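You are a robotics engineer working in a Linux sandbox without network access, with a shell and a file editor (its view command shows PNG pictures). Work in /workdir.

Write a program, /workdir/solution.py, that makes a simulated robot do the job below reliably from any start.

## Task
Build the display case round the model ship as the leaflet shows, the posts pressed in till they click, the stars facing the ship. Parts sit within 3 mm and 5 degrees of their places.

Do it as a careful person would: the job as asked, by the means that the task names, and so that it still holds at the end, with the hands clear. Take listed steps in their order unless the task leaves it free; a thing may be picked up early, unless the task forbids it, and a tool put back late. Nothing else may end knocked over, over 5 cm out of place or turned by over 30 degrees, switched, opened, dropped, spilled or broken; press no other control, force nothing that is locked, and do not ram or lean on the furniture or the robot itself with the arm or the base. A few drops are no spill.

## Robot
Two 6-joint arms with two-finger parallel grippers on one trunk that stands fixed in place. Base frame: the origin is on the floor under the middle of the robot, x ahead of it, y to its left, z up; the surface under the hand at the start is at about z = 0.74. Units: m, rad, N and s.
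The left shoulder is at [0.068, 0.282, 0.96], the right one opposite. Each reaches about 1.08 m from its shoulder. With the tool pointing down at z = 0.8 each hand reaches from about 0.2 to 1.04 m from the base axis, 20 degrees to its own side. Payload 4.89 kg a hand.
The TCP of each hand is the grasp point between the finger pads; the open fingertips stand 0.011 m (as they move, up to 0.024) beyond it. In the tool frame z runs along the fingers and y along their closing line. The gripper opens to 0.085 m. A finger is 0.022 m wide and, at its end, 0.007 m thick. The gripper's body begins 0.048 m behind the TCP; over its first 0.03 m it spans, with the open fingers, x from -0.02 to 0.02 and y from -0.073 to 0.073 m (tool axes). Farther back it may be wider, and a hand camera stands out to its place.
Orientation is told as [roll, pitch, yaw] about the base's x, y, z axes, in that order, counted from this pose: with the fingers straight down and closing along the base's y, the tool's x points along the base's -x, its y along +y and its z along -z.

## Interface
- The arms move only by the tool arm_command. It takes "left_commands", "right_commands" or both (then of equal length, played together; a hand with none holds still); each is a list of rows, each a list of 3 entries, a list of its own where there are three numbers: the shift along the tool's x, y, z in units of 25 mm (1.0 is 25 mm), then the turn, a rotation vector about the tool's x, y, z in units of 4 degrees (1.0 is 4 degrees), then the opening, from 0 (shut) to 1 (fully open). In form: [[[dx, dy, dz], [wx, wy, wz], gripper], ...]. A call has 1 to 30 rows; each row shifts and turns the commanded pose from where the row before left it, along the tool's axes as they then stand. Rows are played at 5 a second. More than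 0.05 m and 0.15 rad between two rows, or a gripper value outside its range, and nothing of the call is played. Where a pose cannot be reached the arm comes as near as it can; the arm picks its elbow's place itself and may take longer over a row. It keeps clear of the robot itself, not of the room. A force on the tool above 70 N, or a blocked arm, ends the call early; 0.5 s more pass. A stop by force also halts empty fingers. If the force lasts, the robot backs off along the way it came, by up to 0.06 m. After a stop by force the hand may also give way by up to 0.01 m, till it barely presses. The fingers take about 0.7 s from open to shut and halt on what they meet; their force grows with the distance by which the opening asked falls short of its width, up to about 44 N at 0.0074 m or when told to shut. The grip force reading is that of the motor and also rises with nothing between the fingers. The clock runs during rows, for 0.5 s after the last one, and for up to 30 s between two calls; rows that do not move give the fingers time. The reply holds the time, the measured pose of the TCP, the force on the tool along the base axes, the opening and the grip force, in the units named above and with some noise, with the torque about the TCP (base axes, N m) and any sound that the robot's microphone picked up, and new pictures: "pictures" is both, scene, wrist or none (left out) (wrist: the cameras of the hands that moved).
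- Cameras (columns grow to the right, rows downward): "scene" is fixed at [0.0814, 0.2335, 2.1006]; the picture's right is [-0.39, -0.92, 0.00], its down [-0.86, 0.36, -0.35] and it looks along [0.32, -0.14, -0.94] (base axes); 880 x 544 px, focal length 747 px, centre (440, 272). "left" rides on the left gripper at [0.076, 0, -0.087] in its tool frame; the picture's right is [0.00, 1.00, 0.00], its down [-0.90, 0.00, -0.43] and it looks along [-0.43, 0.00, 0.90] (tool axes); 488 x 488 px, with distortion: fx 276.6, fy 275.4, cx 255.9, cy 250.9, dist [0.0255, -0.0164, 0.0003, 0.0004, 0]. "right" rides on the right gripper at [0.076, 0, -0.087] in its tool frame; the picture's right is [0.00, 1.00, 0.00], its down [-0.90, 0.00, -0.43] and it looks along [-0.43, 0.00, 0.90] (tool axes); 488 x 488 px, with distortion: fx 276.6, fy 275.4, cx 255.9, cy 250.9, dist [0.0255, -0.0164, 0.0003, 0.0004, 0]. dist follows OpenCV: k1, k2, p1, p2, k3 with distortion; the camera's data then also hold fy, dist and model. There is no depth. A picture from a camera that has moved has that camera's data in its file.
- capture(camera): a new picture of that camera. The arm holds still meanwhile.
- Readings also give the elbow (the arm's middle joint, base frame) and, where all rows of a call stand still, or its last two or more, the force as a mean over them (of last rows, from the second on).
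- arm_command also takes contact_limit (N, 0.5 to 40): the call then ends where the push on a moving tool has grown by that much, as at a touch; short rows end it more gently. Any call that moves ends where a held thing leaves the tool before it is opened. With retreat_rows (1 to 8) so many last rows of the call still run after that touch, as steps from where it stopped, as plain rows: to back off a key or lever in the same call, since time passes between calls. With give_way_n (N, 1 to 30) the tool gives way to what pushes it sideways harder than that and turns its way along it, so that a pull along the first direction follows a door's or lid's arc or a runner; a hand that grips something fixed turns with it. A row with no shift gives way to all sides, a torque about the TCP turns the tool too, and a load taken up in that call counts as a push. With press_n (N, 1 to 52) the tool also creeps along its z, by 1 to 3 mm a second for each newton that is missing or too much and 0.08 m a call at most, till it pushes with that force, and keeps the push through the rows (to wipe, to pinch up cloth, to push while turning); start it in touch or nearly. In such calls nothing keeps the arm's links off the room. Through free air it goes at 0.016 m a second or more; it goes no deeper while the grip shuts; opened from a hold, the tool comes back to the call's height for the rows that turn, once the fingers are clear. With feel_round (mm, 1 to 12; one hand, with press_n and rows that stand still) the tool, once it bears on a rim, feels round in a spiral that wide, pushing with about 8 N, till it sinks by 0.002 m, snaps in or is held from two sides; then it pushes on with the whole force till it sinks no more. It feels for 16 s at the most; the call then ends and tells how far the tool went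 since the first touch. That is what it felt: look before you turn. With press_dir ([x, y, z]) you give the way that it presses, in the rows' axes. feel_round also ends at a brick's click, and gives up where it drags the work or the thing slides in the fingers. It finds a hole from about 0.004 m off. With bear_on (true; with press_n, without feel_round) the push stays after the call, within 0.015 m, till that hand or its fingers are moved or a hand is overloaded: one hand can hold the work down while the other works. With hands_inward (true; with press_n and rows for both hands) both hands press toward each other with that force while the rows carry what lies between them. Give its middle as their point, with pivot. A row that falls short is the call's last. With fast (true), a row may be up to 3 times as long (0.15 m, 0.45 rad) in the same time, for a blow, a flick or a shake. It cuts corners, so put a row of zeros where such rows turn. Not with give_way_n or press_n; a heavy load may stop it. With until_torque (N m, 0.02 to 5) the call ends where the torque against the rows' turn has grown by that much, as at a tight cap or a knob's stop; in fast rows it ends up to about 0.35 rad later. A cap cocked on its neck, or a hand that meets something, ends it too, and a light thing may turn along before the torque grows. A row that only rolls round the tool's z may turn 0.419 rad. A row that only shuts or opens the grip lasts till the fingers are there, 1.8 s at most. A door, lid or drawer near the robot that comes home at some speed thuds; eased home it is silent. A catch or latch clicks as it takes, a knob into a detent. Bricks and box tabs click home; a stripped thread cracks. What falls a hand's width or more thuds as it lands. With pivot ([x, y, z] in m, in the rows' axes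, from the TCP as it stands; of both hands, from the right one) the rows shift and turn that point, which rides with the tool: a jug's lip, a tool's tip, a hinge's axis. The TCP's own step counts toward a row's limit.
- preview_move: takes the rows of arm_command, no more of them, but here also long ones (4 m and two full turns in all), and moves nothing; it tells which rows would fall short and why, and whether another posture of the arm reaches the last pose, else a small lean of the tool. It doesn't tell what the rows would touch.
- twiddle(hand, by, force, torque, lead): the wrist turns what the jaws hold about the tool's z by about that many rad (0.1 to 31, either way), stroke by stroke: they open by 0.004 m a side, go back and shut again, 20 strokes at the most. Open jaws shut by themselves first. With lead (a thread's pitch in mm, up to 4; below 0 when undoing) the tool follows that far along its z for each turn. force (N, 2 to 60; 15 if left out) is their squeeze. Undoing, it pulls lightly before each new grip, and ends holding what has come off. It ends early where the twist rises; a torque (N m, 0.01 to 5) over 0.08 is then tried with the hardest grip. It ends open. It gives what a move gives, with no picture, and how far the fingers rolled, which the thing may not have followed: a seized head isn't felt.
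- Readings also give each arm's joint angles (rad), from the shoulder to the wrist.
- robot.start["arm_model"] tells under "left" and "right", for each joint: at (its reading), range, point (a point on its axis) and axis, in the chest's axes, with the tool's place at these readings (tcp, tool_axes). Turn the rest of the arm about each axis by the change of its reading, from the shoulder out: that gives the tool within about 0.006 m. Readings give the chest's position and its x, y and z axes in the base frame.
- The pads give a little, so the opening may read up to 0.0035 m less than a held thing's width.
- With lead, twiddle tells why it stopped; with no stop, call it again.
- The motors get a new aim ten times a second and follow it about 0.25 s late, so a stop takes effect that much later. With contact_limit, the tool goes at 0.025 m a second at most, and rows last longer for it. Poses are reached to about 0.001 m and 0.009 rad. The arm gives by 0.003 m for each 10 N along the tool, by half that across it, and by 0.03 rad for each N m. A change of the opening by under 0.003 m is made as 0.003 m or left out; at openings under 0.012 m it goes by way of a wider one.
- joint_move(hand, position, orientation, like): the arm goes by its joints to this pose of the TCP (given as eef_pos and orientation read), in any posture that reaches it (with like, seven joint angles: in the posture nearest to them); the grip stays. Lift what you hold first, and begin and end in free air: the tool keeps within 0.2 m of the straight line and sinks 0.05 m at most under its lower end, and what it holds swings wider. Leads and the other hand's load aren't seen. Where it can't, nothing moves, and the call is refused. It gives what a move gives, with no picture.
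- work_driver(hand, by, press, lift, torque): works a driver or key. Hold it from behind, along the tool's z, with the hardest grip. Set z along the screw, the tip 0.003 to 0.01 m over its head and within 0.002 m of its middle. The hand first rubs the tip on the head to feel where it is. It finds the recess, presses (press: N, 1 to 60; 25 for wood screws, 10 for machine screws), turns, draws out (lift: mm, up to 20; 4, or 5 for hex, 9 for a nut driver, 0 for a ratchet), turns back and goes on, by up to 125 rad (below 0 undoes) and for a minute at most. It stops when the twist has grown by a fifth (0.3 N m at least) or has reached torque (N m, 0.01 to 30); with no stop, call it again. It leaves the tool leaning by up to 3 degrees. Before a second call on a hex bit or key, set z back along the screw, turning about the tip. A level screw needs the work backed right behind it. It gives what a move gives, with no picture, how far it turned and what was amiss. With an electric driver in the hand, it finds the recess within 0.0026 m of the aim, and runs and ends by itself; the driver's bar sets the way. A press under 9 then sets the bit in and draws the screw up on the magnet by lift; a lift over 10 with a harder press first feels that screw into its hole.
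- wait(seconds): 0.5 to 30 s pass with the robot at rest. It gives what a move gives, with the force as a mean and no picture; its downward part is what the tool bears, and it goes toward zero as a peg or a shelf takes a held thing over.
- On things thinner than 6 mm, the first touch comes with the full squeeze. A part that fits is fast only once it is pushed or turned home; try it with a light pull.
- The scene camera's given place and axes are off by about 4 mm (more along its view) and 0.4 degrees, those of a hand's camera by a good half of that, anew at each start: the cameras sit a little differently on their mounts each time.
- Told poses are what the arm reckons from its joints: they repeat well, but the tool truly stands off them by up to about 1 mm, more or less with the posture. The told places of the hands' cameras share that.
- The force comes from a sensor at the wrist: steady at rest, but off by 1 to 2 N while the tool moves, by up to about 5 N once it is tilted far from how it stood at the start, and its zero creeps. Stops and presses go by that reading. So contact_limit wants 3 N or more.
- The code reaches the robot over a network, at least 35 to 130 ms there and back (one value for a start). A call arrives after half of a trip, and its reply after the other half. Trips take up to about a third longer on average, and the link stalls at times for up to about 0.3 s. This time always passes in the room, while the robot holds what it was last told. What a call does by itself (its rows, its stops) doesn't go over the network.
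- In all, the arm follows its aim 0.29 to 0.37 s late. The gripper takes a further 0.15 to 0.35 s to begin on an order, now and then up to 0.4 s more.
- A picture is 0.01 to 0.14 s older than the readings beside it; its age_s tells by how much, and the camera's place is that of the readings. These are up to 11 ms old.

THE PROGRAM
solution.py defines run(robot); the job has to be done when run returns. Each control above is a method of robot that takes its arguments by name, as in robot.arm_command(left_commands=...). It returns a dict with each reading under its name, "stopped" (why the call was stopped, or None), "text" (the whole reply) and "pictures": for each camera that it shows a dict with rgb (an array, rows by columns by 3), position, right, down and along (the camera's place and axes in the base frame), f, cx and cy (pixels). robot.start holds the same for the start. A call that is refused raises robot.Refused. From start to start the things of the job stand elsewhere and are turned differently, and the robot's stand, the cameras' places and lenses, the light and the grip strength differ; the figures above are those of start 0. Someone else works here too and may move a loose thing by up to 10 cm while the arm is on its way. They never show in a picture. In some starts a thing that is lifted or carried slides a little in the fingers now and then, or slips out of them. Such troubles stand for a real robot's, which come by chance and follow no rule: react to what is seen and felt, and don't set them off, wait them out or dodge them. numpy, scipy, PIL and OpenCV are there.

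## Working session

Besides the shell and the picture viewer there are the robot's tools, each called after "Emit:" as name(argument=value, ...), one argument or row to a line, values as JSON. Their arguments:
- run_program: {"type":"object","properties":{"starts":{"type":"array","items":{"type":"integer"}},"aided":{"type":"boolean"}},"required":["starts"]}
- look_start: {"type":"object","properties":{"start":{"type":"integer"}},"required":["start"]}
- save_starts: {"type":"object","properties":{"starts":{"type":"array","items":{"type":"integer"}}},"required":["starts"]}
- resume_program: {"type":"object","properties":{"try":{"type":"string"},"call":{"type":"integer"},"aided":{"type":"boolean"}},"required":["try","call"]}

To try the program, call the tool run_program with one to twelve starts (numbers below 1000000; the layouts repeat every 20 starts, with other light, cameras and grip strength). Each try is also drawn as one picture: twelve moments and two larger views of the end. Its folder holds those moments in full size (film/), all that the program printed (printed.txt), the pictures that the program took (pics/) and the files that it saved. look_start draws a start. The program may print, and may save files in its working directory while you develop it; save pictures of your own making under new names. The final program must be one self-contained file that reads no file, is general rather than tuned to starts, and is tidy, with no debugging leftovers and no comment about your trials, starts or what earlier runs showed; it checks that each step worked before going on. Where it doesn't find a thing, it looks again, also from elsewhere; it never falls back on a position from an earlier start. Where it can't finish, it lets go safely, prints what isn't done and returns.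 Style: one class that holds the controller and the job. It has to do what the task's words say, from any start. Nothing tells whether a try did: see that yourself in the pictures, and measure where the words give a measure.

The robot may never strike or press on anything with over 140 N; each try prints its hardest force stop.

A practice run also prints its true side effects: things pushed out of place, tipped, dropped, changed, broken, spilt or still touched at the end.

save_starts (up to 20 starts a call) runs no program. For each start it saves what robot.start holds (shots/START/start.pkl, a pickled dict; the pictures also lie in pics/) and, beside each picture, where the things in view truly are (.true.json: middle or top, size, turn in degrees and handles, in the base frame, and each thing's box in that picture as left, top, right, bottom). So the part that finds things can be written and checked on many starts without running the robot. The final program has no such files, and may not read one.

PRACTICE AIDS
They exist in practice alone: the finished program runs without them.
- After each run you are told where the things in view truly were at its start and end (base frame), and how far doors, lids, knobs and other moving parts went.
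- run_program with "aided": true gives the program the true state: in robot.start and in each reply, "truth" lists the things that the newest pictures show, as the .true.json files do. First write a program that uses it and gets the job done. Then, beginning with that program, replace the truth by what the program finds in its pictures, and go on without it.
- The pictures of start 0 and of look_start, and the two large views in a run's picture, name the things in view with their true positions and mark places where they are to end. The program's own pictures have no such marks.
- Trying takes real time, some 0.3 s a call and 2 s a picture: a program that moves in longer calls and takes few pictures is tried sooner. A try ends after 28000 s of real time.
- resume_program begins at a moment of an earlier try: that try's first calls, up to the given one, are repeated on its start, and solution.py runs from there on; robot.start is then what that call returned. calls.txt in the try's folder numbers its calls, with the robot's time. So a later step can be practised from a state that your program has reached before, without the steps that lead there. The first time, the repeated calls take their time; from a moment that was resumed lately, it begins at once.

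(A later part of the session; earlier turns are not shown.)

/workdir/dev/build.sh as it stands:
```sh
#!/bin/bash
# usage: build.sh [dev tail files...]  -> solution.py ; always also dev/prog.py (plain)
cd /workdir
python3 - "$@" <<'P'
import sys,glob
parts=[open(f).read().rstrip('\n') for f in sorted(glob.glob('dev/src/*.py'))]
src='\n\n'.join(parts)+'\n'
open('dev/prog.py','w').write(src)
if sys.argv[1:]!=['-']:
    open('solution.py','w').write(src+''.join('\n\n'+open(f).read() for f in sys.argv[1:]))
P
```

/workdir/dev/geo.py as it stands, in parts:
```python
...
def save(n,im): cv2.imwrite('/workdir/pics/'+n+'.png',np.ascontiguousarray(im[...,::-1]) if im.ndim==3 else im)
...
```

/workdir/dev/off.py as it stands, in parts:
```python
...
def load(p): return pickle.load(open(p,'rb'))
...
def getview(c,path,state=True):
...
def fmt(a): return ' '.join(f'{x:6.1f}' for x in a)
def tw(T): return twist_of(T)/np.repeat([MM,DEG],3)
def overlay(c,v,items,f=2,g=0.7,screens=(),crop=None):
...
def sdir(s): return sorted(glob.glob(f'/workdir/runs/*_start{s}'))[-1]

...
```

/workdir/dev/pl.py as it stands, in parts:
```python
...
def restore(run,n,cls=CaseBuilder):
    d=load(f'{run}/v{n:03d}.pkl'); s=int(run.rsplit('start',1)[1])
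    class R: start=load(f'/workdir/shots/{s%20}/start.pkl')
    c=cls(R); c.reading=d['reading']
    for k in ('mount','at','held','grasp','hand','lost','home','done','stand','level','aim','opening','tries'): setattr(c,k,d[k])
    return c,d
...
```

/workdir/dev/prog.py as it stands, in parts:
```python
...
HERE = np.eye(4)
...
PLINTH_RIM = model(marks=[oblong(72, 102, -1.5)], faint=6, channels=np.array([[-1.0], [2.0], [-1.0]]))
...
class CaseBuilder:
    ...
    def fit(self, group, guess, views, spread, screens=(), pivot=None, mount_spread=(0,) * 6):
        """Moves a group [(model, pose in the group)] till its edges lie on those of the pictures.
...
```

Emit:
run_program(
  starts=[143,154,180,182,183,184,185,186,188,189,191,192],
  aided=true,
)

```text
start 143: the program ran to its end; ended at 1078 s after 388 calls; force stops 0; side effects: none; picture: runs/023_start143/film.png
truly, at the start (base frame, m): model ship middle [0.631, 0.439, 0.761], turned 156.0 degrees; short clear panel middle [0.553, 0.225, 0.794], turned -90.0 degrees; short clear panel middle [0.603, 0.225, 0.794], turned -90.0 degrees; long clear panel middle [0.653, 0.225, 0.794], turned -90.0 degrees; starry panel middle [0.703, 0.225, 0.794], turned -90.0 degrees; clear cover middle [0.678, -0.25, 0.772], turned -90.0 degrees; corner post middle [0.528, -0.165, 0.808], turned -90.0 degrees; corner post middle [0.528, -0.225, 0.808], turned -90.0 degrees; corner post middle [0.528, -0.285, 0.808], turned -90.0 degrees; corner post middle [0.528, -0.345, 0.808], turned -90.0 degrees; black plinth middle [0.623, 0.0, 0.774], turned -90.0 degrees; project board middle [0.628, 0.0, 0.756], turned -90.0 degrees
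truly, at the end (base frame, m): model ship middle [0.623, -0.009, 0.806], turned -91.0 degrees; short clear panel middle [0.553, 0.225, 0.794], turned -90.0 degrees; short clear panel middle [0.603, 0.225, 0.794], turned -90.0 degrees; long clear panel middle [0.653, 0.225, 0.794], turned -90.0 degrees; starry panel middle [0.703, 0.225, 0.794], turned -90.0 degrees; clear cover middle [0.678, -0.25, 0.772], turned -90.0 degrees; corner post middle [0.679, 0.085, 0.817], turned -90.0 degrees; corner post middle [0.543, -0.062, 0.757], turned -95.0 degrees; corner post middle [0.528, -0.285, 0.808], turned -90.0 degrees; corner post middle [0.528, -0.345, 0.808], turned -90.0 degrees
188 s: the front left post was dropped (forced)
240 s: the front left post lies where no hand can take it
304 s: the front left post lies where no hand can take it
405 s: the front left post lies where no hand can take it
474 s: the front left post lies where no hand can take it
540 s: the front left post lies where no hand can take it
602 s: the front left post lies where no hand can take it
664 s: the front left post lies where no hand can take it
731 s: the front left post lies where no hand can take it
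800 s: the front left post lies where no hand can take it
866 s: the front left post lies where no hand can take it
932 s: the front left post lies where no hand can take it
998 s: the front left post lies where no hand can take it
1063 s: the front left post lies where no hand can take it
Not done: front left post, back right post, front right post, starry panel, right panel, left panel, front panel, cover

start 154: the program ran to its end; ended at 856 s after 386 calls; force stops 0; side effects: none; picture: runs/023_start154/film.png
truly, at the start (base frame, m): model ship middle [0.444, 0.24, 0.761], turned 119.0 degrees; short clear panel middle [0.553, 0.225, 0.794], turned -90.0 degrees; short clear panel middle [0.603, 0.225, 0.794], turned -90.0 degrees; long clear panel middle [0.653, 0.225, 0.794], turned -90.0 degrees; starry panel middle [0.703, 0.225, 0.794], turned -90.0 degrees; clear cover middle [0.678, -0.25, 0.772], turned -90.0 degrees; corner post middle [0.528, -0.165, 0.808], turned -90.0 degrees; corner post middle [0.528, -0.225, 0.808], turned -90.0 degrees; corner post middle [0.528, -0.285, 0.808], turned -90.0 degrees; corner post middle [0.528, -0.345, 0.808], turned -90.0 degrees; black plinth middle [0.623, 0.0, 0.774], turned -90.0 degrees; project board middle [0.628, 0.0, 0.756], turned -90.0 degrees
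truly, at the end (base frame, m): model ship middle [0.623, -0.009, 0.806], turned -90.0 degrees; short clear panel middle [0.623, 0.086, 0.818], turned -1.0 degrees; short clear panel middle [0.622, -0.086, 0.818], turned 0.0 degrees; long clear panel middle [0.567, -0.001, 0.818], turned -90.0 degrees; starry panel middle [0.679, -0.001, 0.818], turned -90.0 degrees; clear cover middle [0.623, 0.0, 0.877], turned -90.0 degrees; corner post middle [0.679, 0.085, 0.817], turned -90.0 degrees; corner post middle [0.567, 0.086, 0.817], turned 0.0 degrees; corner post middle [0.678, -0.087, 0.817], turned -90.0 degrees; corner post middle [0.566, -0.086, 0.817], turned 0.0 degrees
191 s: the front left post was dropped (forced)
396 s: the front right post was dropped (forced)
742 s: the cover was dropped (forced)
The display case is built.

start 180: the program ran to its end; ended at 819 s after 374 calls; force stops 0; side effects: none; picture: runs/023_start180/film.png
truly, at the start (base frame, m): model ship middle [0.506, 0.368, 0.764], turned -177.0 degrees; short clear panel middle [0.553, 0.225, 0.794], turned -90.0 degrees; short clear panel middle [0.603, 0.225, 0.794], turned -90.0 degrees; long clear panel middle [0.653, 0.225, 0.794], turned -90.0 degrees; starry panel middle [0.703, 0.225, 0.794], turned -90.0 degrees; clear cover middle [0.678, -0.25, 0.772], turned -90.0 degrees; corner post middle [0.528, -0.165, 0.808], turned -90.0 degrees; corner post middle [0.528, -0.225, 0.808], turned -90.0 degrees; corner post middle [0.528, -0.285, 0.808], turned -90.0 degrees; corner post middle [0.528, -0.345, 0.808], turned -90.0 degrees; black plinth middle [0.623, 0.0, 0.774], turned -90.0 degrees; project board middle [0.628, 0.0, 0.756], turned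 -90.0 degrees; leaflet middle [0.883, 0.0, 0.873], turned -90.0 degrees
truly, at the end (base frame, m): model ship middle [0.624, -0.008, 0.806], turned -90.0 degrees; short clear panel middle [0.624, 0.086, 0.818], turned 0.0 degrees; short clear panel middle [0.625, -0.086, 0.818], turned 0.0 degrees; long clear panel middle [0.569, 0.0, 0.818], turned -90.0 degrees; starry panel middle [0.681, 0.0, 0.818], turned -90.0 degrees; clear cover middle [0.624, 0.0, 0.877], turned -90.0 degrees; corner post middle [0.68, 0.086, 0.817], turned -90.0 degrees; corner post middle [0.568, 0.086, 0.817], turned -90.0 degrees; corner post middle [0.681, -0.086, 0.817], turned 179.0 degrees; corner post middle [0.569, -0.086, 0.817], turned 90.0 degrees
230 s: the back right post was dropped (forced)
363 s: the front right post was dropped (forced)
704 s: the cover was dropped (forced)
The display case is built.

start 182: the program ran to its end; ended at 1042 s after 474 calls; force stops 0; side effects: none; picture: runs/023_start182/film.png
truly, at the start (base frame, m): model ship middle [0.513, 0.022, 0.755], turned 159.0 degrees; short clear panel middle [0.653, 0.225, 0.794], turned -90.0 degrees; short clear panel middle [0.703, 0.225, 0.794], turned -90.0 degrees; long clear panel middle [0.753, 0.225, 0.794], turned -90.0 degrees; starry panel middle [0.803, 0.225, 0.794], turned -90.0 degrees; clear cover middle [0.778, -0.25, 0.772], turned -90.0 degrees; corner post middle [0.628, -0.165, 0.808], turned -90.0 degrees; corner post middle [0.628, -0.225, 0.808], turned -90.0 degrees; corner post middle [0.628, -0.285, 0.808], turned -90.0 degrees; corner post middle [0.628, -0.345, 0.808], turned -90.0 degrees; black plinth middle [0.723, 0.0, 0.774],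 turned -90.0 degrees; project board middle [0.728, 0.0, 0.756], turned -90.0 degrees
truly, at the end (base frame, m): model ship middle [0.721, -0.008, 0.806], turned -91.0 degrees; short clear panel middle [0.721, 0.087, 0.818], turned -1.0 degrees; short clear panel middle [0.721, -0.085, 0.818], turned -1.0 degrees; long clear panel middle [0.665, 0.0, 0.818], turned -91.0 degrees; starry panel middle [0.777, 0.0, 0.818], turned -90.0 degrees; clear cover middle [0.721, 0.001, 0.877], turned -90.0 degrees; corner post middle [0.777, 0.086, 0.817], turned -90.0 degrees; corner post middle [0.665, 0.087, 0.817], turned 179.0 degrees; corner post middle [0.776, -0.086, 0.817], turned -1.0 degrees; corner post middle [0.664, -0.085, 0.817], turned -90.0 degrees
180 s: the front left post was dropped (forced)
280 s: the front left post did not go in
322 s: the front left post was felt 11 mm off its height
447 s: the back right post was dropped (forced)
542 s: the back right post was set down for a new grip
640 s: the back right post did not go in
933 s: the cover was dropped (forced)
The display case is built.

start 183: the program ran to its end; ended at 935 s after 439 calls; force stops 0; side effects: none; picture: runs/023_start183/film.png
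truly, at the start (base frame, m): model ship middle [0.631, 0.439, 0.761], turned 156.0 degrees; short clear panel middle [0.553, 0.225, 0.794], turned -90.0 degrees; short clear panel middle [0.603, 0.225, 0.794], turned -90.0 degrees; long clear panel middle [0.653, 0.225, 0.794], turned -90.0 degrees; starry panel middle [0.703, 0.225, 0.794], turned -90.0 degrees; clear cover middle [0.678, -0.25, 0.772], turned -90.0 degrees; corner post middle [0.528, -0.165, 0.808], turned -90.0 degrees; corner post middle [0.528, -0.225, 0.808], turned -90.0 degrees; corner post middle [0.528, -0.285, 0.808], turned -90.0 degrees; corner post middle [0.528, -0.345, 0.808], turned -90.0 degrees; black plinth middle [0.623, 0.0, 0.774], turned -90.0 degrees; project board middle [0.628, 0.0, 0.756], turned -90.0 degrees; leaflet middle [0.883, 0.0, 0.873], turned -90.0 degrees
truly, at the end (base frame, m): model ship middle [0.623, -0.007, 0.806], turned -89.0 degrees; short clear panel middle [0.624, -0.085, 0.818], turned 1.0 degrees; short clear panel middle [0.622, 0.087, 0.818], turned 1.0 degrees; long clear panel middle [0.567, 0.001, 0.818], turned -89.0 degrees; starry panel middle [0.679, 0.002, 0.818], turned -89.0 degrees; clear cover middle [0.623, 0.001, 0.877], turned -90.0 degrees; corner post middle [0.678, 0.088, 0.817], turned -179.0 degrees; corner post middle [0.566, 0.087, 0.817], turned -90.0 degrees; corner post middle [0.68, -0.084, 0.817], turned -89.0 degrees; corner post middle [0.568, -0.085, 0.817], turned -90.0 degrees
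139 s: the back left post was dropped (forced)
261 s: the ship is not in its place
464 s: the back right post was dropped (forced)
829 s: the cover was dropped (forced)
The display case is built.

start 184: the program ran to its end; ended at 796 s after 375 calls; force stops 0; side effects: none; picture: runs/023_start184/film.png
truly, at the start (base frame, m): model ship middle [0.824, 0.42, 0.764], turned 102.0 degrees; short clear panel middle [0.653, 0.225, 0.794], turned -90.0 degrees; short clear panel middle [0.703, 0.225, 0.794], turned -90.0 degrees; long clear panel middle [0.753, 0.225, 0.794], turned -90.0 degrees; starry panel middle [0.803, 0.225, 0.794], turned -90.0 degrees; clear cover middle [0.778, -0.25, 0.772], turned -90.0 degrees; corner post middle [0.628, -0.165, 0.808], turned -90.0 degrees; corner post middle [0.628, -0.225, 0.808], turned -90.0 degrees; corner post middle [0.628, -0.285, 0.808], turned -90.0 degrees; corner post middle [0.628, -0.345, 0.808], turned -90.0 degrees; black plinth middle [0.723, 0.0, 0.774], turned -90.0 degrees; project board middle [0.728, 0.0, 0.756], turned -90.0 degrees
truly, at the end (base frame, m): model ship middle [0.725, -0.007, 0.806], turned -89.0 degrees; short clear panel middle [0.726, -0.085, 0.818], turned 1.0 degrees; short clear panel middle [0.724, 0.087, 0.818], turned 0.0 degrees; long clear panel middle [0.669, 0.001, 0.818], turned -89.0 degrees; starry panel middle [0.781, 0.002, 0.818], turned -89.0 degrees; clear cover middle [0.725, 0.001, 0.877], turned -89.0 degrees; corner post middle [0.78, 0.088, 0.817], turned -89.0 degrees; corner post middle [0.668, 0.087, 0.817], turned -89.0 degrees; corner post middle [0.782, -0.084, 0.817], turned -89.0 degrees; corner post middle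 [0.67, -0.085, 0.817], turned -89.0 degrees
196 s: the front left post was dropped (forced)
386 s: the front right post was dropped (forced)
683 s: the cover was dropped (forced)
The display case is built.

start 185: the program ran to its end; ended at 882 s after 398 calls; force stops 0; side effects: none; picture: runs/023_start185/film.png
truly, at the start (base frame, m): model ship middle [0.896, 0.464, 0.755], turned 56.0 degrees; short clear panel middle [0.653, 0.225, 0.794], turned -90.0 degrees; short clear panel middle [0.703, 0.225, 0.794], turned -90.0 degrees; long clear panel middle [0.753, 0.225, 0.794], turned -90.0 degrees; starry panel middle [0.803, 0.225, 0.794], turned -90.0 degrees; clear cover middle [0.778, -0.25, 0.772], turned -90.0 degrees; corner post middle [0.628, -0.165, 0.808], turned -90.0 degrees; corner post middle [0.628, -0.225, 0.808], turned -90.0 degrees; corner post middle [0.628, -0.285, 0.808], turned -90.0 degrees; corner post middle [0.628, -0.345, 0.808], turned -90.0 degrees; black plinth middle [0.723, 0.0, 0.774], turned -90.0 degrees; project board middle [0.728, 0.0, 0.756], turned -90.0 degrees
truly, at the end (base frame, m): model ship middle [0.724, -0.008, 0.806], turned -93.0 degrees; short clear panel middle [0.724, -0.086, 0.818], turned 0.0 degrees; short clear panel middle [0.725, 0.086, 0.818], turned 0.0 degrees; long clear panel middle [0.668, 0.0, 0.818], turned -90.0 degrees; starry panel middle [0.78, 0.0, 0.818], turned -90.0 degrees; clear cover middle [0.725, 0.001, 0.877], turned -90.0 degrees; corner post middle [0.781, 0.086, 0.817], turned -90.0 degrees; corner post middle [0.669, 0.087, 0.817], turned 0.0 degrees; corner post middle [0.78, -0.086, 0.817], turned -90.0 degrees; corner post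 middle [0.668, -0.085, 0.817], turned -91.0 degrees
123 s: the ship did not go in
232 s: the front left post was dropped (forced)
422 s: the front right post was dropped (forced)
764 s: the cover was dropped (forced)
The display case is built.

start 186: the program ran to its end; ended at 909 s after 412 calls; force stops 0; side effects: none; picture: runs/023_start186/film.png
truly, at the start (base frame, m): model ship middle [0.628, 0.311, 0.764], turned 152.0 degrees; short clear panel middle [0.703, 0.225, 0.794], turned -90.0 degrees; short clear panel middle [0.753, 0.225, 0.794], turned -90.0 degrees; long clear panel middle [0.803, 0.225, 0.794], turned -90.0 degrees; starry panel middle [0.853, 0.225, 0.794], turned -90.0 degrees; clear cover middle [0.828, -0.25, 0.772], turned -90.0 degrees; corner post middle [0.678, -0.165, 0.808], turned -90.0 degrees; corner post middle [0.678, -0.225, 0.808], turned -90.0 degrees; corner post middle [0.678, -0.285, 0.808], turned -90.0 degrees; corner post middle [0.678, -0.345, 0.808], turned -90.0 degrees; black plinth middle [0.773, 0.0, 0.774], turned -90.0 degrees; project board middle [0.778, 0.0, 0.756], turned -90.0 degrees; leaflet middle [1.033, 0.0, 0.873], turned -90.0 degrees
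truly, at the end (base frame, m): model ship middle [0.774, -0.007, 0.806], turned -89.0 degrees; short clear panel middle [0.773, 0.087, 0.818], turned 1.0 degrees; short clear panel middle [0.775, -0.085, 0.818], turned 1.0 degrees; long clear panel middle [0.718, 0.0, 0.818], turned -90.0 degrees; starry panel middle [0.829, 0.002, 0.818], turned -90.0 degrees; clear cover middle [0.774, 0.001, 0.877], turned 90.0 degrees; corner post middle [0.829, 0.088, 0.817], turned 179.0 degrees; corner post middle [0.717, 0.086, 0.817], turned -90.0 degrees; corner post middle [0.83, -0.084, 0.817], turned -89.0 degrees; corner post middle [0.718, -0.085, 0.817], turned 90.0 degrees
13 s: the plinth is not where it was
24 s: the plinth is not where it was
39 s: the plinth is not where it was
55 s: the plinth is not where it was
205 s: the back left post was dropped (forced)
440 s: the front right post was dropped (forced)
784 s: the cover was dropped (forced)
The display case is built.

start 188: the program ran to its end; ended at 1132 s after 479 calls; force stops 0; side effects: none; picture: runs/023_start188/film.png
truly, at the start (base frame, m): model ship middle [0.683, 0.43, 0.764], turned 69.0 degrees; short clear panel middle [0.603, 0.225, 0.794], turned -90.0 degrees; short clear panel middle [0.653, 0.225, 0.794], turned -90.0 degrees; long clear panel middle [0.703, 0.225, 0.794], turned -90.0 degrees; starry panel middle [0.753, 0.225, 0.794], turned -90.0 degrees; clear cover middle [0.728, -0.25, 0.772], turned -90.0 degrees; corner post middle [0.578, -0.165, 0.808], turned -90.0 degrees; corner post middle [0.578, -0.225, 0.808], turned -90.0 degrees; corner post middle [0.578, -0.285, 0.808], turned -90.0 degrees; corner post middle [0.578, -0.345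, 0.808], turned -90.0 degrees; black plinth middle [0.673, 0.0, 0.774], turned -90.0 degrees; project board middle [0.678, 0.0, 0.756], turned -90.0 degrees
truly, at the end (base frame, m): model ship middle [0.674, -0.01, 0.806], turned -89.0 degrees; short clear panel middle [0.676, -0.088, 0.818], turned 1.0 degrees; short clear panel middle [0.672, 0.084, 0.818], turned 1.0 degrees; long clear panel middle [0.618, -0.003, 0.818], turned -89.0 degrees; starry panel middle [0.73, 0.0, 0.818], turned -89.0 degrees; clear cover middle [0.674, -0.002, 0.877], turned -89.0 degrees; corner post middle [0.728, 0.085, 0.817], turned -89.0 degrees; corner post middle [0.616, 0.083, 0.817], turned -179.0 degrees; corner post middle [0.732, -0.086, 0.817], turned -89.0 degrees; corner post middle [0.62, -0.089, 0.817], turned -89.0 degrees
108 s: the ship slipped out of the fingers
188 s: the ship slipped out of the fingers
349 s: the front left post was dropped (forced)
460 s: the front left post was set down for a new grip
559 s: the front left post did not go in
656 s: the front right post was dropped (forced)
751 s: the front right post did not go in
1021 s: the cover was dropped (forced)
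The display case is built.

start 189: the program ran to its end; ended at 311 s after 125 calls; force stops 0; side effects: none; picture: runs/023_start189/film.png
truly, at the start (base frame, m): model ship middle [0.698, 0.379, 0.764], turned -13.0 degrees; short clear panel middle [0.703, 0.225, 0.794], turned -90.0 degrees; short clear panel middle [0.753, 0.225, 0.794], turned -90.0 degrees; long clear panel middle [0.803, 0.225, 0.794], turned -90.0 degrees; starry panel middle [0.853, 0.225, 0.794], turned -90.0 degrees; clear cover middle [0.828, -0.25, 0.772], turned -90.0 degrees; corner post middle [0.678, -0.165, 0.808], turned -90.0 degrees; corner post middle [0.678, -0.225, 0.808], turned -90.0 degrees; corner post middle [0.678, -0.285, 0.808], turned -90.0 degrees; corner post middle [0.678, -0.345, 0.808], turned -90.0 degrees; black plinth middle [0.773, 0.0, 0.774], turned -90.0 degrees; project board middle [0.778, 0.0, 0.756], turned -90.0 degrees
truly, at the end (base frame, m): model ship middle [0.773, -0.008, 0.806], turned -90.0 degrees; short clear panel middle [0.703, 0.225, 0.794], turned -90.0 degrees; short clear panel middle [0.753, 0.225, 0.794], turned -90.0 degrees; long clear panel middle [0.803, 0.225, 0.794], turned -90.0 degrees; starry panel middle [0.853, 0.225, 0.794], turned -90.0 degrees; clear cover middle [0.828, -0.25, 0.772], turned -90.0 degrees; corner post middle [0.829, 0.086, 0.818], turned 89.0 degrees; corner post middle [0.678, -0.225, 0.808], turned -90.0 degrees; corner post middle [0.678, -0.285, 0.808], turned -90.0 degrees; corner post middle [0.678, -0.345, 0.808], turned -90.0 degrees
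148 s: the back left post was dropped (forced)
262 s: no clear way
262 s: no clear way
268 s: no clear way
268 s: no clear way
274 s: no clear way
278 s: no clear way
282 s: no clear way
285 s: no clear way
289 s: no clear way
293 s: no clear way
297 s: no clear way
301 s: no clear way
304 s: no clear way
Not done: back left post, front left post, back right post, front right post, starry panel, right panel, left panel, front panel, cover

start 191: the program ran to its end; ended at 852 s after 374 calls; force stops 0; side effects: none; picture: runs/023_start191/film.png
truly, at the start (base frame, m): model ship middle [0.767, 0.493, 0.755], turned -67.0 degrees; short clear panel middle [0.703, 0.225, 0.794], turned -90.0 degrees; short clear panel middle [0.753, 0.225, 0.794], turned -90.0 degrees; long clear panel middle [0.803, 0.225, 0.794], turned -90.0 degrees; starry panel middle [0.853, 0.225, 0.794], turned -90.0 degrees; clear cover middle [0.828, -0.25, 0.772], turned -90.0 degrees; corner post middle [0.678, -0.165, 0.808], turned -90.0 degrees; corner post middle [0.678, -0.225, 0.808], turned -90.0 degrees; corner post middle [0.678, -0.285, 0.808], turned -90.0 degrees; corner post middle [0.678, -0.345, 0.808], turned -90.0 degrees; black plinth middle [0.773, 0.0, 0.774], turned -90.0 degrees
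truly, at the end (base frame, m): model ship middle [0.774, -0.008, 0.806], turned -90.0 degrees; short clear panel middle [0.774, 0.086, 0.818], turned 0.0 degrees; short clear panel middle [0.773, -0.086, 0.818], turned 0.0 degrees; long clear panel middle [0.718, 0.0, 0.818], turned -90.0 degrees; starry panel middle [0.83, 0.0, 0.818], turned -90.0 degrees; clear cover middle [0.774, 0.0, 0.877], turned -90.0 degrees; corner post middle [0.83, 0.086, 0.817], turned -1.0 degrees; corner post middle [0.718, 0.086, 0.817], turned -91.0 degrees; corner post middle [0.829, -0.086, 0.817], turned -91.0 degrees; corner post middle [0.717, -0.086, 0.817], turned -90.0 degrees
143 s: the back left post was dropped (forced)
378 s: the front right post was dropped (forced)
678 s: the cover was dropped (forced)
760 s: the cover was felt 2 mm off its height
The display case is built.

start 192: the program ran to its end; ended at 1252 s after 497 calls; force stops 0; side effects: none; picture: runs/023_start192/film.png
truly, at the start (base frame, m): model ship middle [0.97, 0.466, 0.755], turned -4.0 degrees; short clear panel middle [0.703, 0.225, 0.794], turned -90.0 degrees; short clear panel middle [0.753, 0.225, 0.794], turned -90.0 degrees; long clear panel middle [0.803, 0.225, 0.794], turned -90.0 degrees; starry panel middle [0.853, 0.225, 0.794], turned -90.0 degrees; clear cover middle [0.828, -0.25, 0.772], turned -90.0 degrees; corner post middle [0.678, -0.165, 0.808], turned -90.0 degrees; corner post middle [0.678, -0.225, 0.808], turned -90.0 degrees; corner post middle [0.678, -0.285, 0.808], turned -90.0 degrees; corner post middle [0.678, -0.345, 0.808], turned -90.0 degrees; black plinth middle [0.773, 0.0, 0.774], turned -90.0 degrees; project board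 middle [0.778, 0.0, 0.756], turned -90.0 degrees
truly, at the end (base frame, m): model ship middle [0.776, -0.007, 0.806], turned -95.0 degrees; short clear panel middle [0.727, 0.226, 0.794], turned -94.0 degrees; short clear panel middle [0.777, 0.222, 0.794], turned -94.0 degrees; long clear panel middle [0.827, 0.221, 0.794], turned -95.0 degrees; starry panel middle [0.877, 0.218, 0.794], turned -95.0 degrees; clear cover middle [0.814, -0.253, 0.772], turned -94.0 degrees; corner post middle [0.839, 0.083, 0.817], turned 175.0 degrees; corner post middle [0.728, 0.092, 0.817], turned -5.0 degrees; corner post middle [0.826, -0.089, 0.817], turned -94.0 degrees; corner post middle [0.714, -0.08, 0.817], turned -94.0 degrees
157 s: the back left post was dropped (forced)
236 s: the back left post is not where it was
348 s: the back left post was set down for a new grip
445 s: the plinth is not where it was
558 s: the front left post was dropped (forced)
791 s: no clear way
791 s: no clear way
801 s: no clear way
848 s: the starry panel was set down for a new grip
932 s: no clear way
932 s: no clear way
942 s: no clear way
994 s: the starry panel was set down for a new grip
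1077 s: no clear way
1077 s: no clear way
1087 s: no clear way
1113 s: the starry panel was set down for a new grip
1199 s: no clear way
1199 s: no clear way
Not done: starry panel, right panel, left panel, front panel, cover
```

```bash
cd /workdir/dev; ./build.sh; echo == 186; head -12 ../runs/023_start186/log.txt | cut -c1-220; echo == 189; sed -n '12,34p' ../runs/023_start189/log.txt | cut -c1-220; echo == 192; sed -n '14,200p' ../runs/023_start192/log.txt | cut -c1-200 | grep -v "press \|LOST" | head -90; echo == 143; grep -m3 FOUND ../runs/023_start143/log.txt
```

```text
== 186
  12.6 c7 v4 !! the plinth is not where it was
  23.9 c13 v8 !! the plinth is not where it was
  39.2 c21 v12 !! the plinth is not where it was
  54.6 c29 v16 !! the plinth is not where it was
  92.2 c47 v24 calibrated right q 0.98 level [2.7] plinth [773.0 -0.5 772.5] mount [0.4 -1.4 2.6 -0.3 0.1 0.0]
 125.4 c60 v29 calibrated left q 0.96 level [2.4] plinth [773.0 -0.4 772.8] mount [-0.0 -3.6 0.2 0.0 0.1 0.1]
 135.1 c64 v31 panels [(75, '[0.0 -0.0 0.0 0.0 0.0 0.0]'), (-25, '[-0.0 -0.0 0.0 0.0 0.0 0.0]'), (-75, '[0.0 0.0 0.0 0.0 0.0 0.0]'), (25, '[0.0 0.0 0.0 0.0 0.0 0.0]')]
 135.1 c64 v31 == fetch ship
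 142.3 c67 v32 locate ship q 0.96 moved [-0.5 0.8 0.7 0.3 -0.1 2.3] err [-0.4 -0.2 -0.1] yaw 0.3 tilt 0.3/0
 145.8 c69 v33 locate ship q 0.92 moved [0.1 -0.0 0.1 0.0 -0.0 -0.0] err [-0.3 -0.3 0.0] yaw 0.2 tilt 0.3/0
 156.8 c76 v33 fetched ship w [15.9] F 35.6 left lean [0.0 0.1] yaw -28 hold [0.5 0.0 38.8] err [-0.4 -0.2 -0.6] yaw 0.2 tilt 0.1/0
 166.1 c79 v34 in hand q 0.88 left lean [-0.2 0.0] yaw 90 slid [-0.0 -0.1 -0.2 -0.0 0.7 -0.1] err [-0.0 -0.8 -0.6] yaw -0.4 tilt 0.7/0
== 189
 118.4 c51 v18 let go [0.3 -0.1 0.2 -0.2 0.2 0.2]
 130.4 c57 v19 plinth q 0.97 moved [-0.3 -0.1 -0.0 0.0 0.0 0.0]
 130.4 c57 v19 locate ship q 0.89 moved [0.2 -0.4 0.1 0.3 -0.1 0.3] err [0.1 -0.1 -1.5] yaw 0.2 tilt 0.4/0
 130.4 c57 v19 == fetch back left post
 136.5 c60 v20 locate back left post q 0.89 moved [0.3 0.7 1.1 0.7 -0.2 0.8] err [-0.5 0.4 1.1] yaw 0.6 tilt 0.7/0
 145.4 c65 v20 fetched back left post w [16.0] F 33.7 left lean [0.5 -0.2] yaw 1 hold [0.0 0.0 81.1] err [-0.7 0.2 0.5] yaw -0.4 tilt 0.5/0
 148.1 c66 v20 DROP back left post share 0.20 at [-99.8 -164.4 125.0]
 148.1 c66 v20 !! the back left post was dropped (forced)
 148.1 c66 v20 LOST back left post [([0.746, -0.216, 0.767], 38.0, 79), ([0.678, -0.225, 0.808], -90.0, 0), ([0.678, -0.285, 0.808], -90.0, 0), ([0.678, -0.345, 0.808], -90.0, 0)]
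 208.9 c87 v30 FOUND back left post q 0.89 4 views, on board [-55.4 -180.9 10.1 80.5 13.4 42.3] err [0.5 -0.4 -0.3] yaw -0.2 tilt 79.3/79
 208.9 c87 v30 == fetch back left post
 232.7 c91 v31 locate back left post q 0.86 moved [0.0 0.1 -0.0 0.0 -0.0 0.4] err [0.6 -0.3 -0.3] yaw -35.6 tilt 79.3/79
 243.3 c96 v31 fetched back left post w [16.0] F 34.0 right lean [35.5 9.6] yaw -47 hold [-13.6 -0.0 75.4] err [0.4 -0.3 0.2] yaw -35.8 tilt 79.2/79
 251.0 c98 v32 in hand q 0.85 right lean [-0.3 -45.2] yaw -0 slid [-0.2 -0.1 -0.4 -0.0 0.1 0.0] err [0.2 -0.5 -0.1] yaw 0.8 tilt 0.2/1
 251.0 c98 v32 plinth q 0.93 moved [0.5 0.1 0.0 0.0 0.0 -0.3]
 256.1 c100 v32 lowered False [-0.1 -0.1 1.3 0.1 -0.1 0.0] F [1.7, 0.0, 1.9]
 257.6 c101 v32 press 8  [815.3 85.9 848.8] [0.8, -0.5, 7.8] False
 257.6 c101 v32 let go [-0.1 -0.1 1.2 0.1 -0.2 -0.1]
 262.1 c104 v32 !! no clear way
 262.1 c104 v32 !! no clear way
 268.3 c106 v32 !! no clear way
 268.3 c106 v32 !! no clear way
 274.0 c108 v32 !! no clear way
== 192
 135.8 c59 v19 locate ship q 0.88 moved [0.4 0.3 1.7 0.1 0.0 0.1] err [-0.5 -0.1 0.7] yaw -0.0 tilt 0.1/0
 135.8 c59 v19 == fetch back left post
 141.8 c62 v20 locate back left post q 0.89 moved [0.2 0.9 1.2 0.7 -0.2 0.9] err [-0.4 0.3 1.8] yaw 0.7 tilt 0.7/0
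 153.2 c70 v20 fetched back left post w [16.0] F 34.7 left lean [0.5 -0.2] yaw 1 hold [0.2 -0.0 81.2] err [-0.6 0.1 1.0] yaw -0.1 tilt 0.5/0
 157.4 c71 v20 DROP back left post share 0.76 at [33.9 58.3 125.0]
 157.4 c71 v20 !! the back left post was dropped (forced)
 209.8 c92 v30 FOUND back left post q 0.80 4 views, on board [49.3 93.4 34.6 -83.1 -80.7 -61.0] err [-0.3 1.0 -0.8] yaw -1.7 tilt 107.2/108
 209.8 c92 v30 == fetch back left post
 235.5 c96 v31 locate back left post q 0.16 moved [0.0 0.0 0.0 0.0 0.0 0.0] err [-10.3 2.0 -0.8] yaw 6.3 tilt 107.2/107
 235.5 c96 v31 !! the back left post is not where it was
 292.8 c117 v41 FOUND back left post q 0.74 4 views, on board [55.6 92.8 35.1 -80.2 -91.1 -76.4] err [1.9 0.8 -0.2] yaw -44.7 tilt 106.9/107
 292.8 c117 v41 == fetch back left post
 314.8 c121 v42 locate back left post q 0.71 moved [1.1 -0.6 -0.5 -0.5 -0.1 1.1] err [1.5 0.7 0.9] yaw 43.1 tilt 106.9/107
 330.1 c127 v42 fetched back left post w [16.0] F 35.5 left lean [-3.9 -15.0] yaw 84 hold [-23.6 0.0 3.3] err [1.2 -0.1 -1.4] yaw 40.7 tilt 106.8/105
 335.8 c129 v43 in hand q 0.83 left lean [15.0 0.1] yaw 90 slid [-0.0 -0.1 -0.3 0.0 0.0 0.0] err [0.4 -0.0 -1.5] yaw 18.1 tilt 90.0/88
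 344.1 c134 v43 lowered True [-0.7 0.4 -0.1 -0.2 0.0 0.1] F [-1.6, -0.4, 0.1]
 344.1 c134 v43 let go [-0.7 0.4 -0.1 -0.2 0.0 0.1]
 348.2 c137 v43 !! the back left post was set down for a new grip
 404.2 c158 v53 FOUND back left post q 0.93 4 views, on board [-210.6 -25.2 -0.6 -69.3 -69.5 -68.8] err [0.2 0.1 -0.2] yaw -32.9 tilt 90.2/90
 404.2 c158 v53 == fetch back left post
 426.0 c162 v54 locate back left post q 0.77 moved [0.0 -0.0 -0.0 0.0 -0.0 0.1] err [0.2 0.1 -0.2] yaw -42.4 tilt 90.3/90
 435.0 c167 v54 fetched back left post w [16.0] F 35.2 left lean [-45.3 0.2] yaw -90 hold [17.2 -0.0 78.7] err [0.1 1.0 -0.6] yaw 31.7 tilt 90.3/90
 445.2 c170 v55 in hand q 0.74 left lean [-44.9 0.1] yaw 90 slid [0.1 -0.0 -1.6 -0.0 -0.1 -0.0] err [-0.1 0.1 -1.9] yaw 0.7 tilt 0.2/0
 445.2 c170 v55 plinth q 0.20 moved [0.0 0.0 0.0 0.0 0.0 -0.0]
 445.2 c170 v55 !! the plinth is not where it was
 498.5 c193 v67 in hand q 0.77 left lean [-45.0 3.5] yaw 86 slid [-0.3 -0.1 1.2 0.0 0.2 -0.0] err [0.4 -0.4 0.0] yaw -0.3 tilt 0.3/0
 498.5 c193 v67 plinth q 0.96 moved [0.5 0.2 0.0 0.0 0.0 -0.1]
 503.7 c195 v67 lowered True [-0.4 0.4 1.0 0.1 0.3 0.1] F [1.4, 0.1, 0.2]
 505.2 c196 v67 let go [-0.4 -0.1 0.9 0.0 0.6 0.1]
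 526.0 c210 v67   heard snap None tcp [839.1 82.2 888.0]
 534.8 c214 v68 plinth q 0.96 moved [0.1 -0.3 0.0 0.0 0.0 0.1]
 534.8 c214 v68 locate back left post q 0.92 moved [0.0 -0.0 0.0 -0.0 -0.0 -0.0] err [-0.1 0.4 -0.4] yaw -0.4 tilt 0.0/0
 534.8 c214 v68 locate ship q 0.91 moved [0.2 0.2 1.2 -0.1 -0.1 -0.3] err [-0.4 -0.1 0.1] yaw -0.6 tilt 0.2/0
 534.8 c214 v68 == fetch front left post
 546.7 c218 v69 locate front left post q 0.82 moved [0.0 -1.0 0.1 -0.4 0.5 -0.4] err [0.0 -0.9 0.6] yaw -0.1 tilt 0.6/0
 555.2 c223 v69 fetched front left post w [16.0] F 35.1 right lean [-0.5 0.3] yaw -5 hold [-0.1 -0.0 80.8] err [0.2 -0.6 -0.1] yaw -0.1 tilt 0.7/0
 558.0 c224 v69 DROP front left post share 0.51 at [-84.4 -87.2 75.0]
 558.0 c224 v69 !! the front left post was dropped (forced)
 609.9 c245 v79 FOUND front left post q 0.84 4 views, on board [-143.7 -54.9 9.6 -39.1 64.3 17.8] err [1.0 -0.5 -0.5] yaw -14.7 tilt 74.9/75
 609.9 c245 v79 == fetch front left post
 627.0 c248 v80 locate front left post q 0.81 moved [-0.0 0.1 0.0 0.0 0.0 0.6] err [1.0 -0.5 -0.5] yaw -13.9 tilt 74.9/75
 639.3 c256 v80 fetched front left post w [16.0] F 34.6 right lean [-30.9 15.9] yaw 26 hold [-13.5 0.0 58.5] err [0.8 0.2 -0.6] yaw 0.5 tilt 74.9/75
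 645.5 c258 v81 in hand q 0.83 right lean [-3.4 -44.6] yaw -5 slid [-0.1 -0.1 -1.0 0.0 0.0 0.0] err [0.8 -0.3 -0.6] yaw 0.5 tilt 0.2/0
 645.5 c258 v81 plinth q 0.93 moved [0.4 -0.7 0.0 0.0 0.0 0.0]
 651.6 c261 v81 lowered False [0.5 0.1 0.9 0.2 0.1 -0.1] F [-1.2, 0.0, 0.1]
 653.1 c262 v81 let go [0.7 0.3 0.8 0.2 -0.3 -0.1]
 674.2 c276 v81   heard snap None tcp [728.1 90.5 888.2]
 680.7 c280 v82 plinth q 0.89 moved [-0.3 1.0 0.0 0.0 0.0 -0.2]
 680.7 c280 v82 locate front left post q 0.77 moved [0.2 0.1 0.1 0.0 -0.2 -0.2] err [-0.5 -0.5 -0.4] yaw 0.2 tilt 0.2/0
 680.7 c280 v82 locate ship q 0.82 moved [-0.0 0.3 1.4 0.8 -0.5 0.2] err [-0.2 -0.2 0.2] yaw -0.3 tilt 0.9/0
 680.7 c280 v82 == fetch back right post
 687.4 c283 v83 locate back right post q 0.79 moved [0.6 -0.3 0.0 0.0 0.0 0.1] err [0.3 -0.4 0.5] yaw -0.6 tilt 0.1/0
 699.0 c291 v83 fetched back right post w [16.0] F 34.6 right lean [-0.2 -0.1] yaw -5 hold [0.1 -0.0 80.9] err [0.2 0.1 0.1] yaw 0.2 tilt 0.2/0
 703.4 c293 v84 in hand q 0.69 right lean [-0.0 -0.1] yaw -4 slid [-0.1 -0.2 0.4 -0.0 0.1 0.0] err [-0.2 -0.2 0.2] yaw -0.3 tilt 0.1/0
 703.4 c293 v84 plinth q 0.89 moved [-0.2 0.1 0.0 0.0 0.0 0.0]
 708.2 c295 v84 lowered False [-0.4 -0.1 1.5 -0.0 0.1 0.2] F [0.0, -0.5, 0.3]
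 714.5 c299 v84   heard snap None tcp [826.0 -88.8 853.3]
 714.5 c299 v84 let go [0.9 -0.4 0.1 -0.2 -0.3 0.1]
 723.0 c305 v85 plinth q 0.89 moved [0.0 0.1 0.0 0.0 0.0 -0.1]
 723.0 c305 v85 locate back right post q 0.86 moved [0.1 -0.1 0.0 -0.0 0.0 0.0] err [0.3 0.1 -0.5] yaw -0.6 tilt 0.0/0
 723.0 c305 v85 locate ship q 0.81 moved [-0.1 0.0 1.0 0.2 -0.2 -0.0] err [-0.4 0.0 -0.1] yaw 0.4 tilt 0.3/0
 723.0 c305 v85 == fetch front right post
 730.0 c308 v86 locate front right post q 0.83 moved [1.0 -0.1 0.1 0.0 0.1 0.0] err [-0.1 -0.0 0.6] yaw -0.7 tilt 0.1/0
 739.5 c314 v86 fetched front right post w [16.0] F 35.0 right lean [-0.1 0.0] yaw -5 hold [0.4 -0.0 81.3] err [-0.2 -0.6 -0.2] yaw 0.1 tilt 0.1/0
 743.9 c316 v87 in hand q 0.70 right lean [0.1 -0.2] yaw -4 slid [-0.1 -0.2 0.0 -0.0 0.1 0.0] err [0.7 -0.0 0.3] yaw -0.4 tilt 0.1/0
 743.9 c316 v87 plinth q 0.89 moved [0.4 0.5 0.0 0.0 0.0 -0.1]
 752.3 c321 v87 lowered False [0.2 -0.6 1.4 -0.0 -0.1 0.3] F [0.1, -0.6, 1.4]
 756.9 c324 v87   heard snap None tcp [714.8 -79.8 854.3]
 756.9 c324 v87 let go [0.4 -0.6 0.3 -0.0 0.0 0.3]
 765.8 c330 v88 plinth q 0.86 moved [-0.4 -0.6 0.0 0.0 0.0 0.1]
 765.8 c330 v88 locate front right post q 0.88 moved [-0.2 -0.1 -0.2 0.0 0.2 0.2] err [-0.4 -0.1 -0.7] yaw -0.4 tilt 0.2/0
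 765.8 c330 v88 locate ship q 0.85 moved [0.1 0.1 1.1 0.3 -0.1 -0.2] err [-0.3 0.0 0.0] yaw 0.2 tilt 0.3/0
 765.8 c330 v88 == fetch starry panel
 782.6 c334 v89 locate starry panel q 0.71 moved [-0.4 3.4 0.5 -0.1 -0.2 0.0] err [-0.3 0.5 0.1] yaw 0.3 tilt 0.2/0
 791.2 c339 v89 fetched starry panel w [2.9] F 30.2 left lean [-0.2 -0.0] yaw -95 hold [-0.0 0.2 75.4] err [-0.5 0.6 0.4] yaw 0.4 tilt 0.1/0
 791.2 c339 v89 !! no clear way
 791.2 c339 v89 !! no clear way
 801.4 c341 v89 !! no clear way
 811.1 c343 v90 in hand q 0.82 left lean [0.1 -0.0] yaw -95 slid [-0.0 0.0 0.0 0.0 0.0 0.0] err [-0.3 -0.0 -0.3] yaw 0.3 tilt 0.2/0
 820.7 c346 v90 lowered True [1.2 0.0 24.6 0.1 -0.1 -0.0] F [-0.4, -0.2, -0.5]
 830.7 c348 v90 lowered True [-0.2 -0.0 24.7 0.1 -0.0 -0.0] F [-1.0, 0.3, -0.9]
 844.2 c352 v90 lowered True [-0.1 -0.3 0.3 0.1 -0.0 -0.0] F [0.2, -0.9, -0.1]
 844.2 c352 v90 let go [-1.1 -0.3 0.3 0.1 -0.0 -0.0]
 848.4 c355 v90 !! the starry panel was set down for a new grip
 903.2 c376 v100 FOUND starry panel q 0.91 4 views, on board [74.4 224.4 -0.3 -0.1 -0.1 -0.2] err [0.4 -0.5 -0.7] yaw 0.1 tilt 0.2/0
 903.2 c376 v100 == fetch starry panel
 923.9 c380 v101 locate starry panel q 0.78 moved [0.0 0.1 0.6 0.1 -0.3 0.0] err [0.2 -0.5 -0.1] yaw 0.1 tilt 0.4/0
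 932.5 c385 v101 fetched starry panel w [2.9] F 30.0 left lean [-0.1 -0.6] yaw -95 hold [-0.0 0.2 75.3] err [-0.1 -0.5 -0.5] yaw 0.3 tilt 0.6/1
 932.5 c385 v101 !! no clear way
 932.5 c385 v101 !! no clear way
== 143
 239.9 c117 v33 FOUND front left post q 0.88 4 views, on board [-85.4 -104.7 8.3 -69.7 69.7 69.1] err [-0.5 0.8 -0.2] yaw -1.3 tilt 90.5/90
 304.3 c137 v43 FOUND front left post q 0.74 4 views, on board [-84.0 -105.0 7.9 -65.0 -75.7 -75.5] err [0.9 0.6 -0.3] yaw 4.2 tilt 90.1/90
 404.7 c171 v59 FOUND front left post q 0.87 4 views, on board [-85.2 -105.0 8.0 -69.8 -69.2 -68.6] err [-0.3 0.6 -0.5] yaw 44.4 tilt 90.4/90
```

```bash
cd /workdir/dev; cat > t10.py <<'E'
from pl import *
run=sdir(186); ims=[]
for n in (4,8,12,16,20):
    c,d=restore(run,n); v=getview(c,f'{run}/v{n:03d}.pkl',False)
    print(n,'board',fmt(tw(c.at['board'])),'plinth',fmt(tw(c.at['plinth'])),'mount',fmt(tw(inv(load(run+'/v001.pkl')['mount']['right'])@d['mount']['right'])))
    ims.append(overlay(c,v,[(PLINTH_RIM,c.at['plinth'])],f=1))
    res=[]
    for k in range(6):
        c.mount=dict(d['mount']); T,q=c.fit([(PLINTH_RIM,HERE)],c.at['plinth'],[v],(9,9,0,0,0,3),mount_spread=(0,0,7,0,0,0)); res.append((round(q,2),np.round(tw(T)[[0,1,5]],1).tolist(),round(tw(inv(d['mount']['right'])@c.mount['right'])[2],1)))
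    print(res)
c,d=restore(run,1); s=getview(c,f'{run}/v001.pkl',False)
save('a',np.vstack([np.hstack(ims[:3]),np.hstack([ims[4],cv2.resize(gam(s['rgb'],.7),(976,488))])]))
E
OMP_NUM_THREADS=1 python3 t10.py
```

```text
4 board  778.6   -2.1  750.8    0.0    0.0   -0.5 plinth  773.0  -24.0  774.8    0.0    0.0    0.0 mount    0.0   -0.0    0.0   -0.0    0.0   -0.0
[(np.float64(0.53), [772.2, -22.5, 0.1], np.float64(-0.7)), (np.float64(0.53), [772.2, -22.5, 0.1], np.float64(-0.7)), (np.float64(0.96), [772.1, -1.5, -0.0], np.float64(-1.1)), (np.float64(0.96), [772.1, -1.5, -0.0], np.float64(-1.1)), (np.float64(0.96), [772.1, -1.5, -0.0], np.float64(-1.1)), (np.float64(0.96), [772.1, -1.5, -0.0], np.float64(-1.1))]
8 board  778.4   -2.0  751.1    0.0    0.0   -0.5 plinth  773.0  -27.0  775.1    0.0    0.0    0.0 mount    0.0   -0.0   -0.7   -0.0    0.0   -0.0
[(np.float64(0.49), [771.5, -34.1, 0.0], np.float64(-1.3)), (np.float64(0.51), [771.5, -22.9, 0.0], np.float64(-1.2)), (np.float64(0.51), [771.6, -25.5, 0.0], np.float64(-1.3)), (np.float64(0.51), [771.5, -23.0, 0.0], np.float64(-1.2)), (np.float64(0.51), [771.5, -23.0, 0.0], np.float64(-1.2)), (np.float64(0.57), [771.6, -46.4, 0.0], np.float64(-1.1))]
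12 board  777.8   -1.6  751.7    0.0    0.0   -0.4 plinth  773.0  -27.0  775.7    0.0    0.0    0.0 mount    0.0    0.0   -2.0   -0.0    0.0   -0.0
[(np.float64(0.53), [771.6, -22.4, -0.1], np.float64(0.5)), (np.float64(0.53), [771.6, -22.4, -0.1], np.float64(0.5)), (np.float64(0.53), [771.6, -22.4, -0.1], np.float64(0.5)), (np.float64(0.53), [771.5, -22.4, -0.1], np.float64(0.5)), (np.float64(0.53), [771.6, -22.4, -0.1], np.float64(0.5)), (np.float64(0.57), [771.5, -46.1, -0.1], np.float64(0.6))]
16 board  778.4   -2.4  750.8    0.0    0.0   -0.5 plinth  773.0  -24.0  774.8    0.0    0.0    0.0 mount    0.0    0.0   -1.3   -0.0    0.0   -0.0
[(np.float64(0.96), [771.6, -1.7, -0.0], np.float64(0.1)), (np.float64(0.49), [771.6, -27.4, -0.0], np.float64(0.3)), (np.float64(0.96), [771.6, -1.8, -0.0], np.float64(0.1)), (np.float64(0.96), [771.6, -1.8, -0.0], np.float64(0.1)), (np.float64(0.96), [771.6, -1.8, -0.0], np.float64(0.1)), (np.float64(0.49), [771.6, -27.4, -0.0], np.float64(0.3))]
20 board  778.1   -2.0  751.2    0.0    0.0   -0.5 plinth  770.0  -24.0  775.2    0.0    0.0    0.0 mount    0.0    0.0   -1.1   -0.0    0.0   -0.0
[(np.float64(0.95), [771.5, -1.5, -0.0], np.float64(-0.7)), (np.float64(0.47), [771.5, -25.1, -0.1], np.float64(-1.2)), (np.float64(0.95), [771.5, -1.5, -0.0], np.float64(-0.6)), (np.float64(0.95), [771.5, -1.5, -0.0], np.float64(-0.7)), (np.float64(0.54), [771.5, -46.4, 0.1], np.float64(-0.4)), (np.float64(0.47), [771.5, -24.6, -0.2], np.float64(-1.1))]
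```

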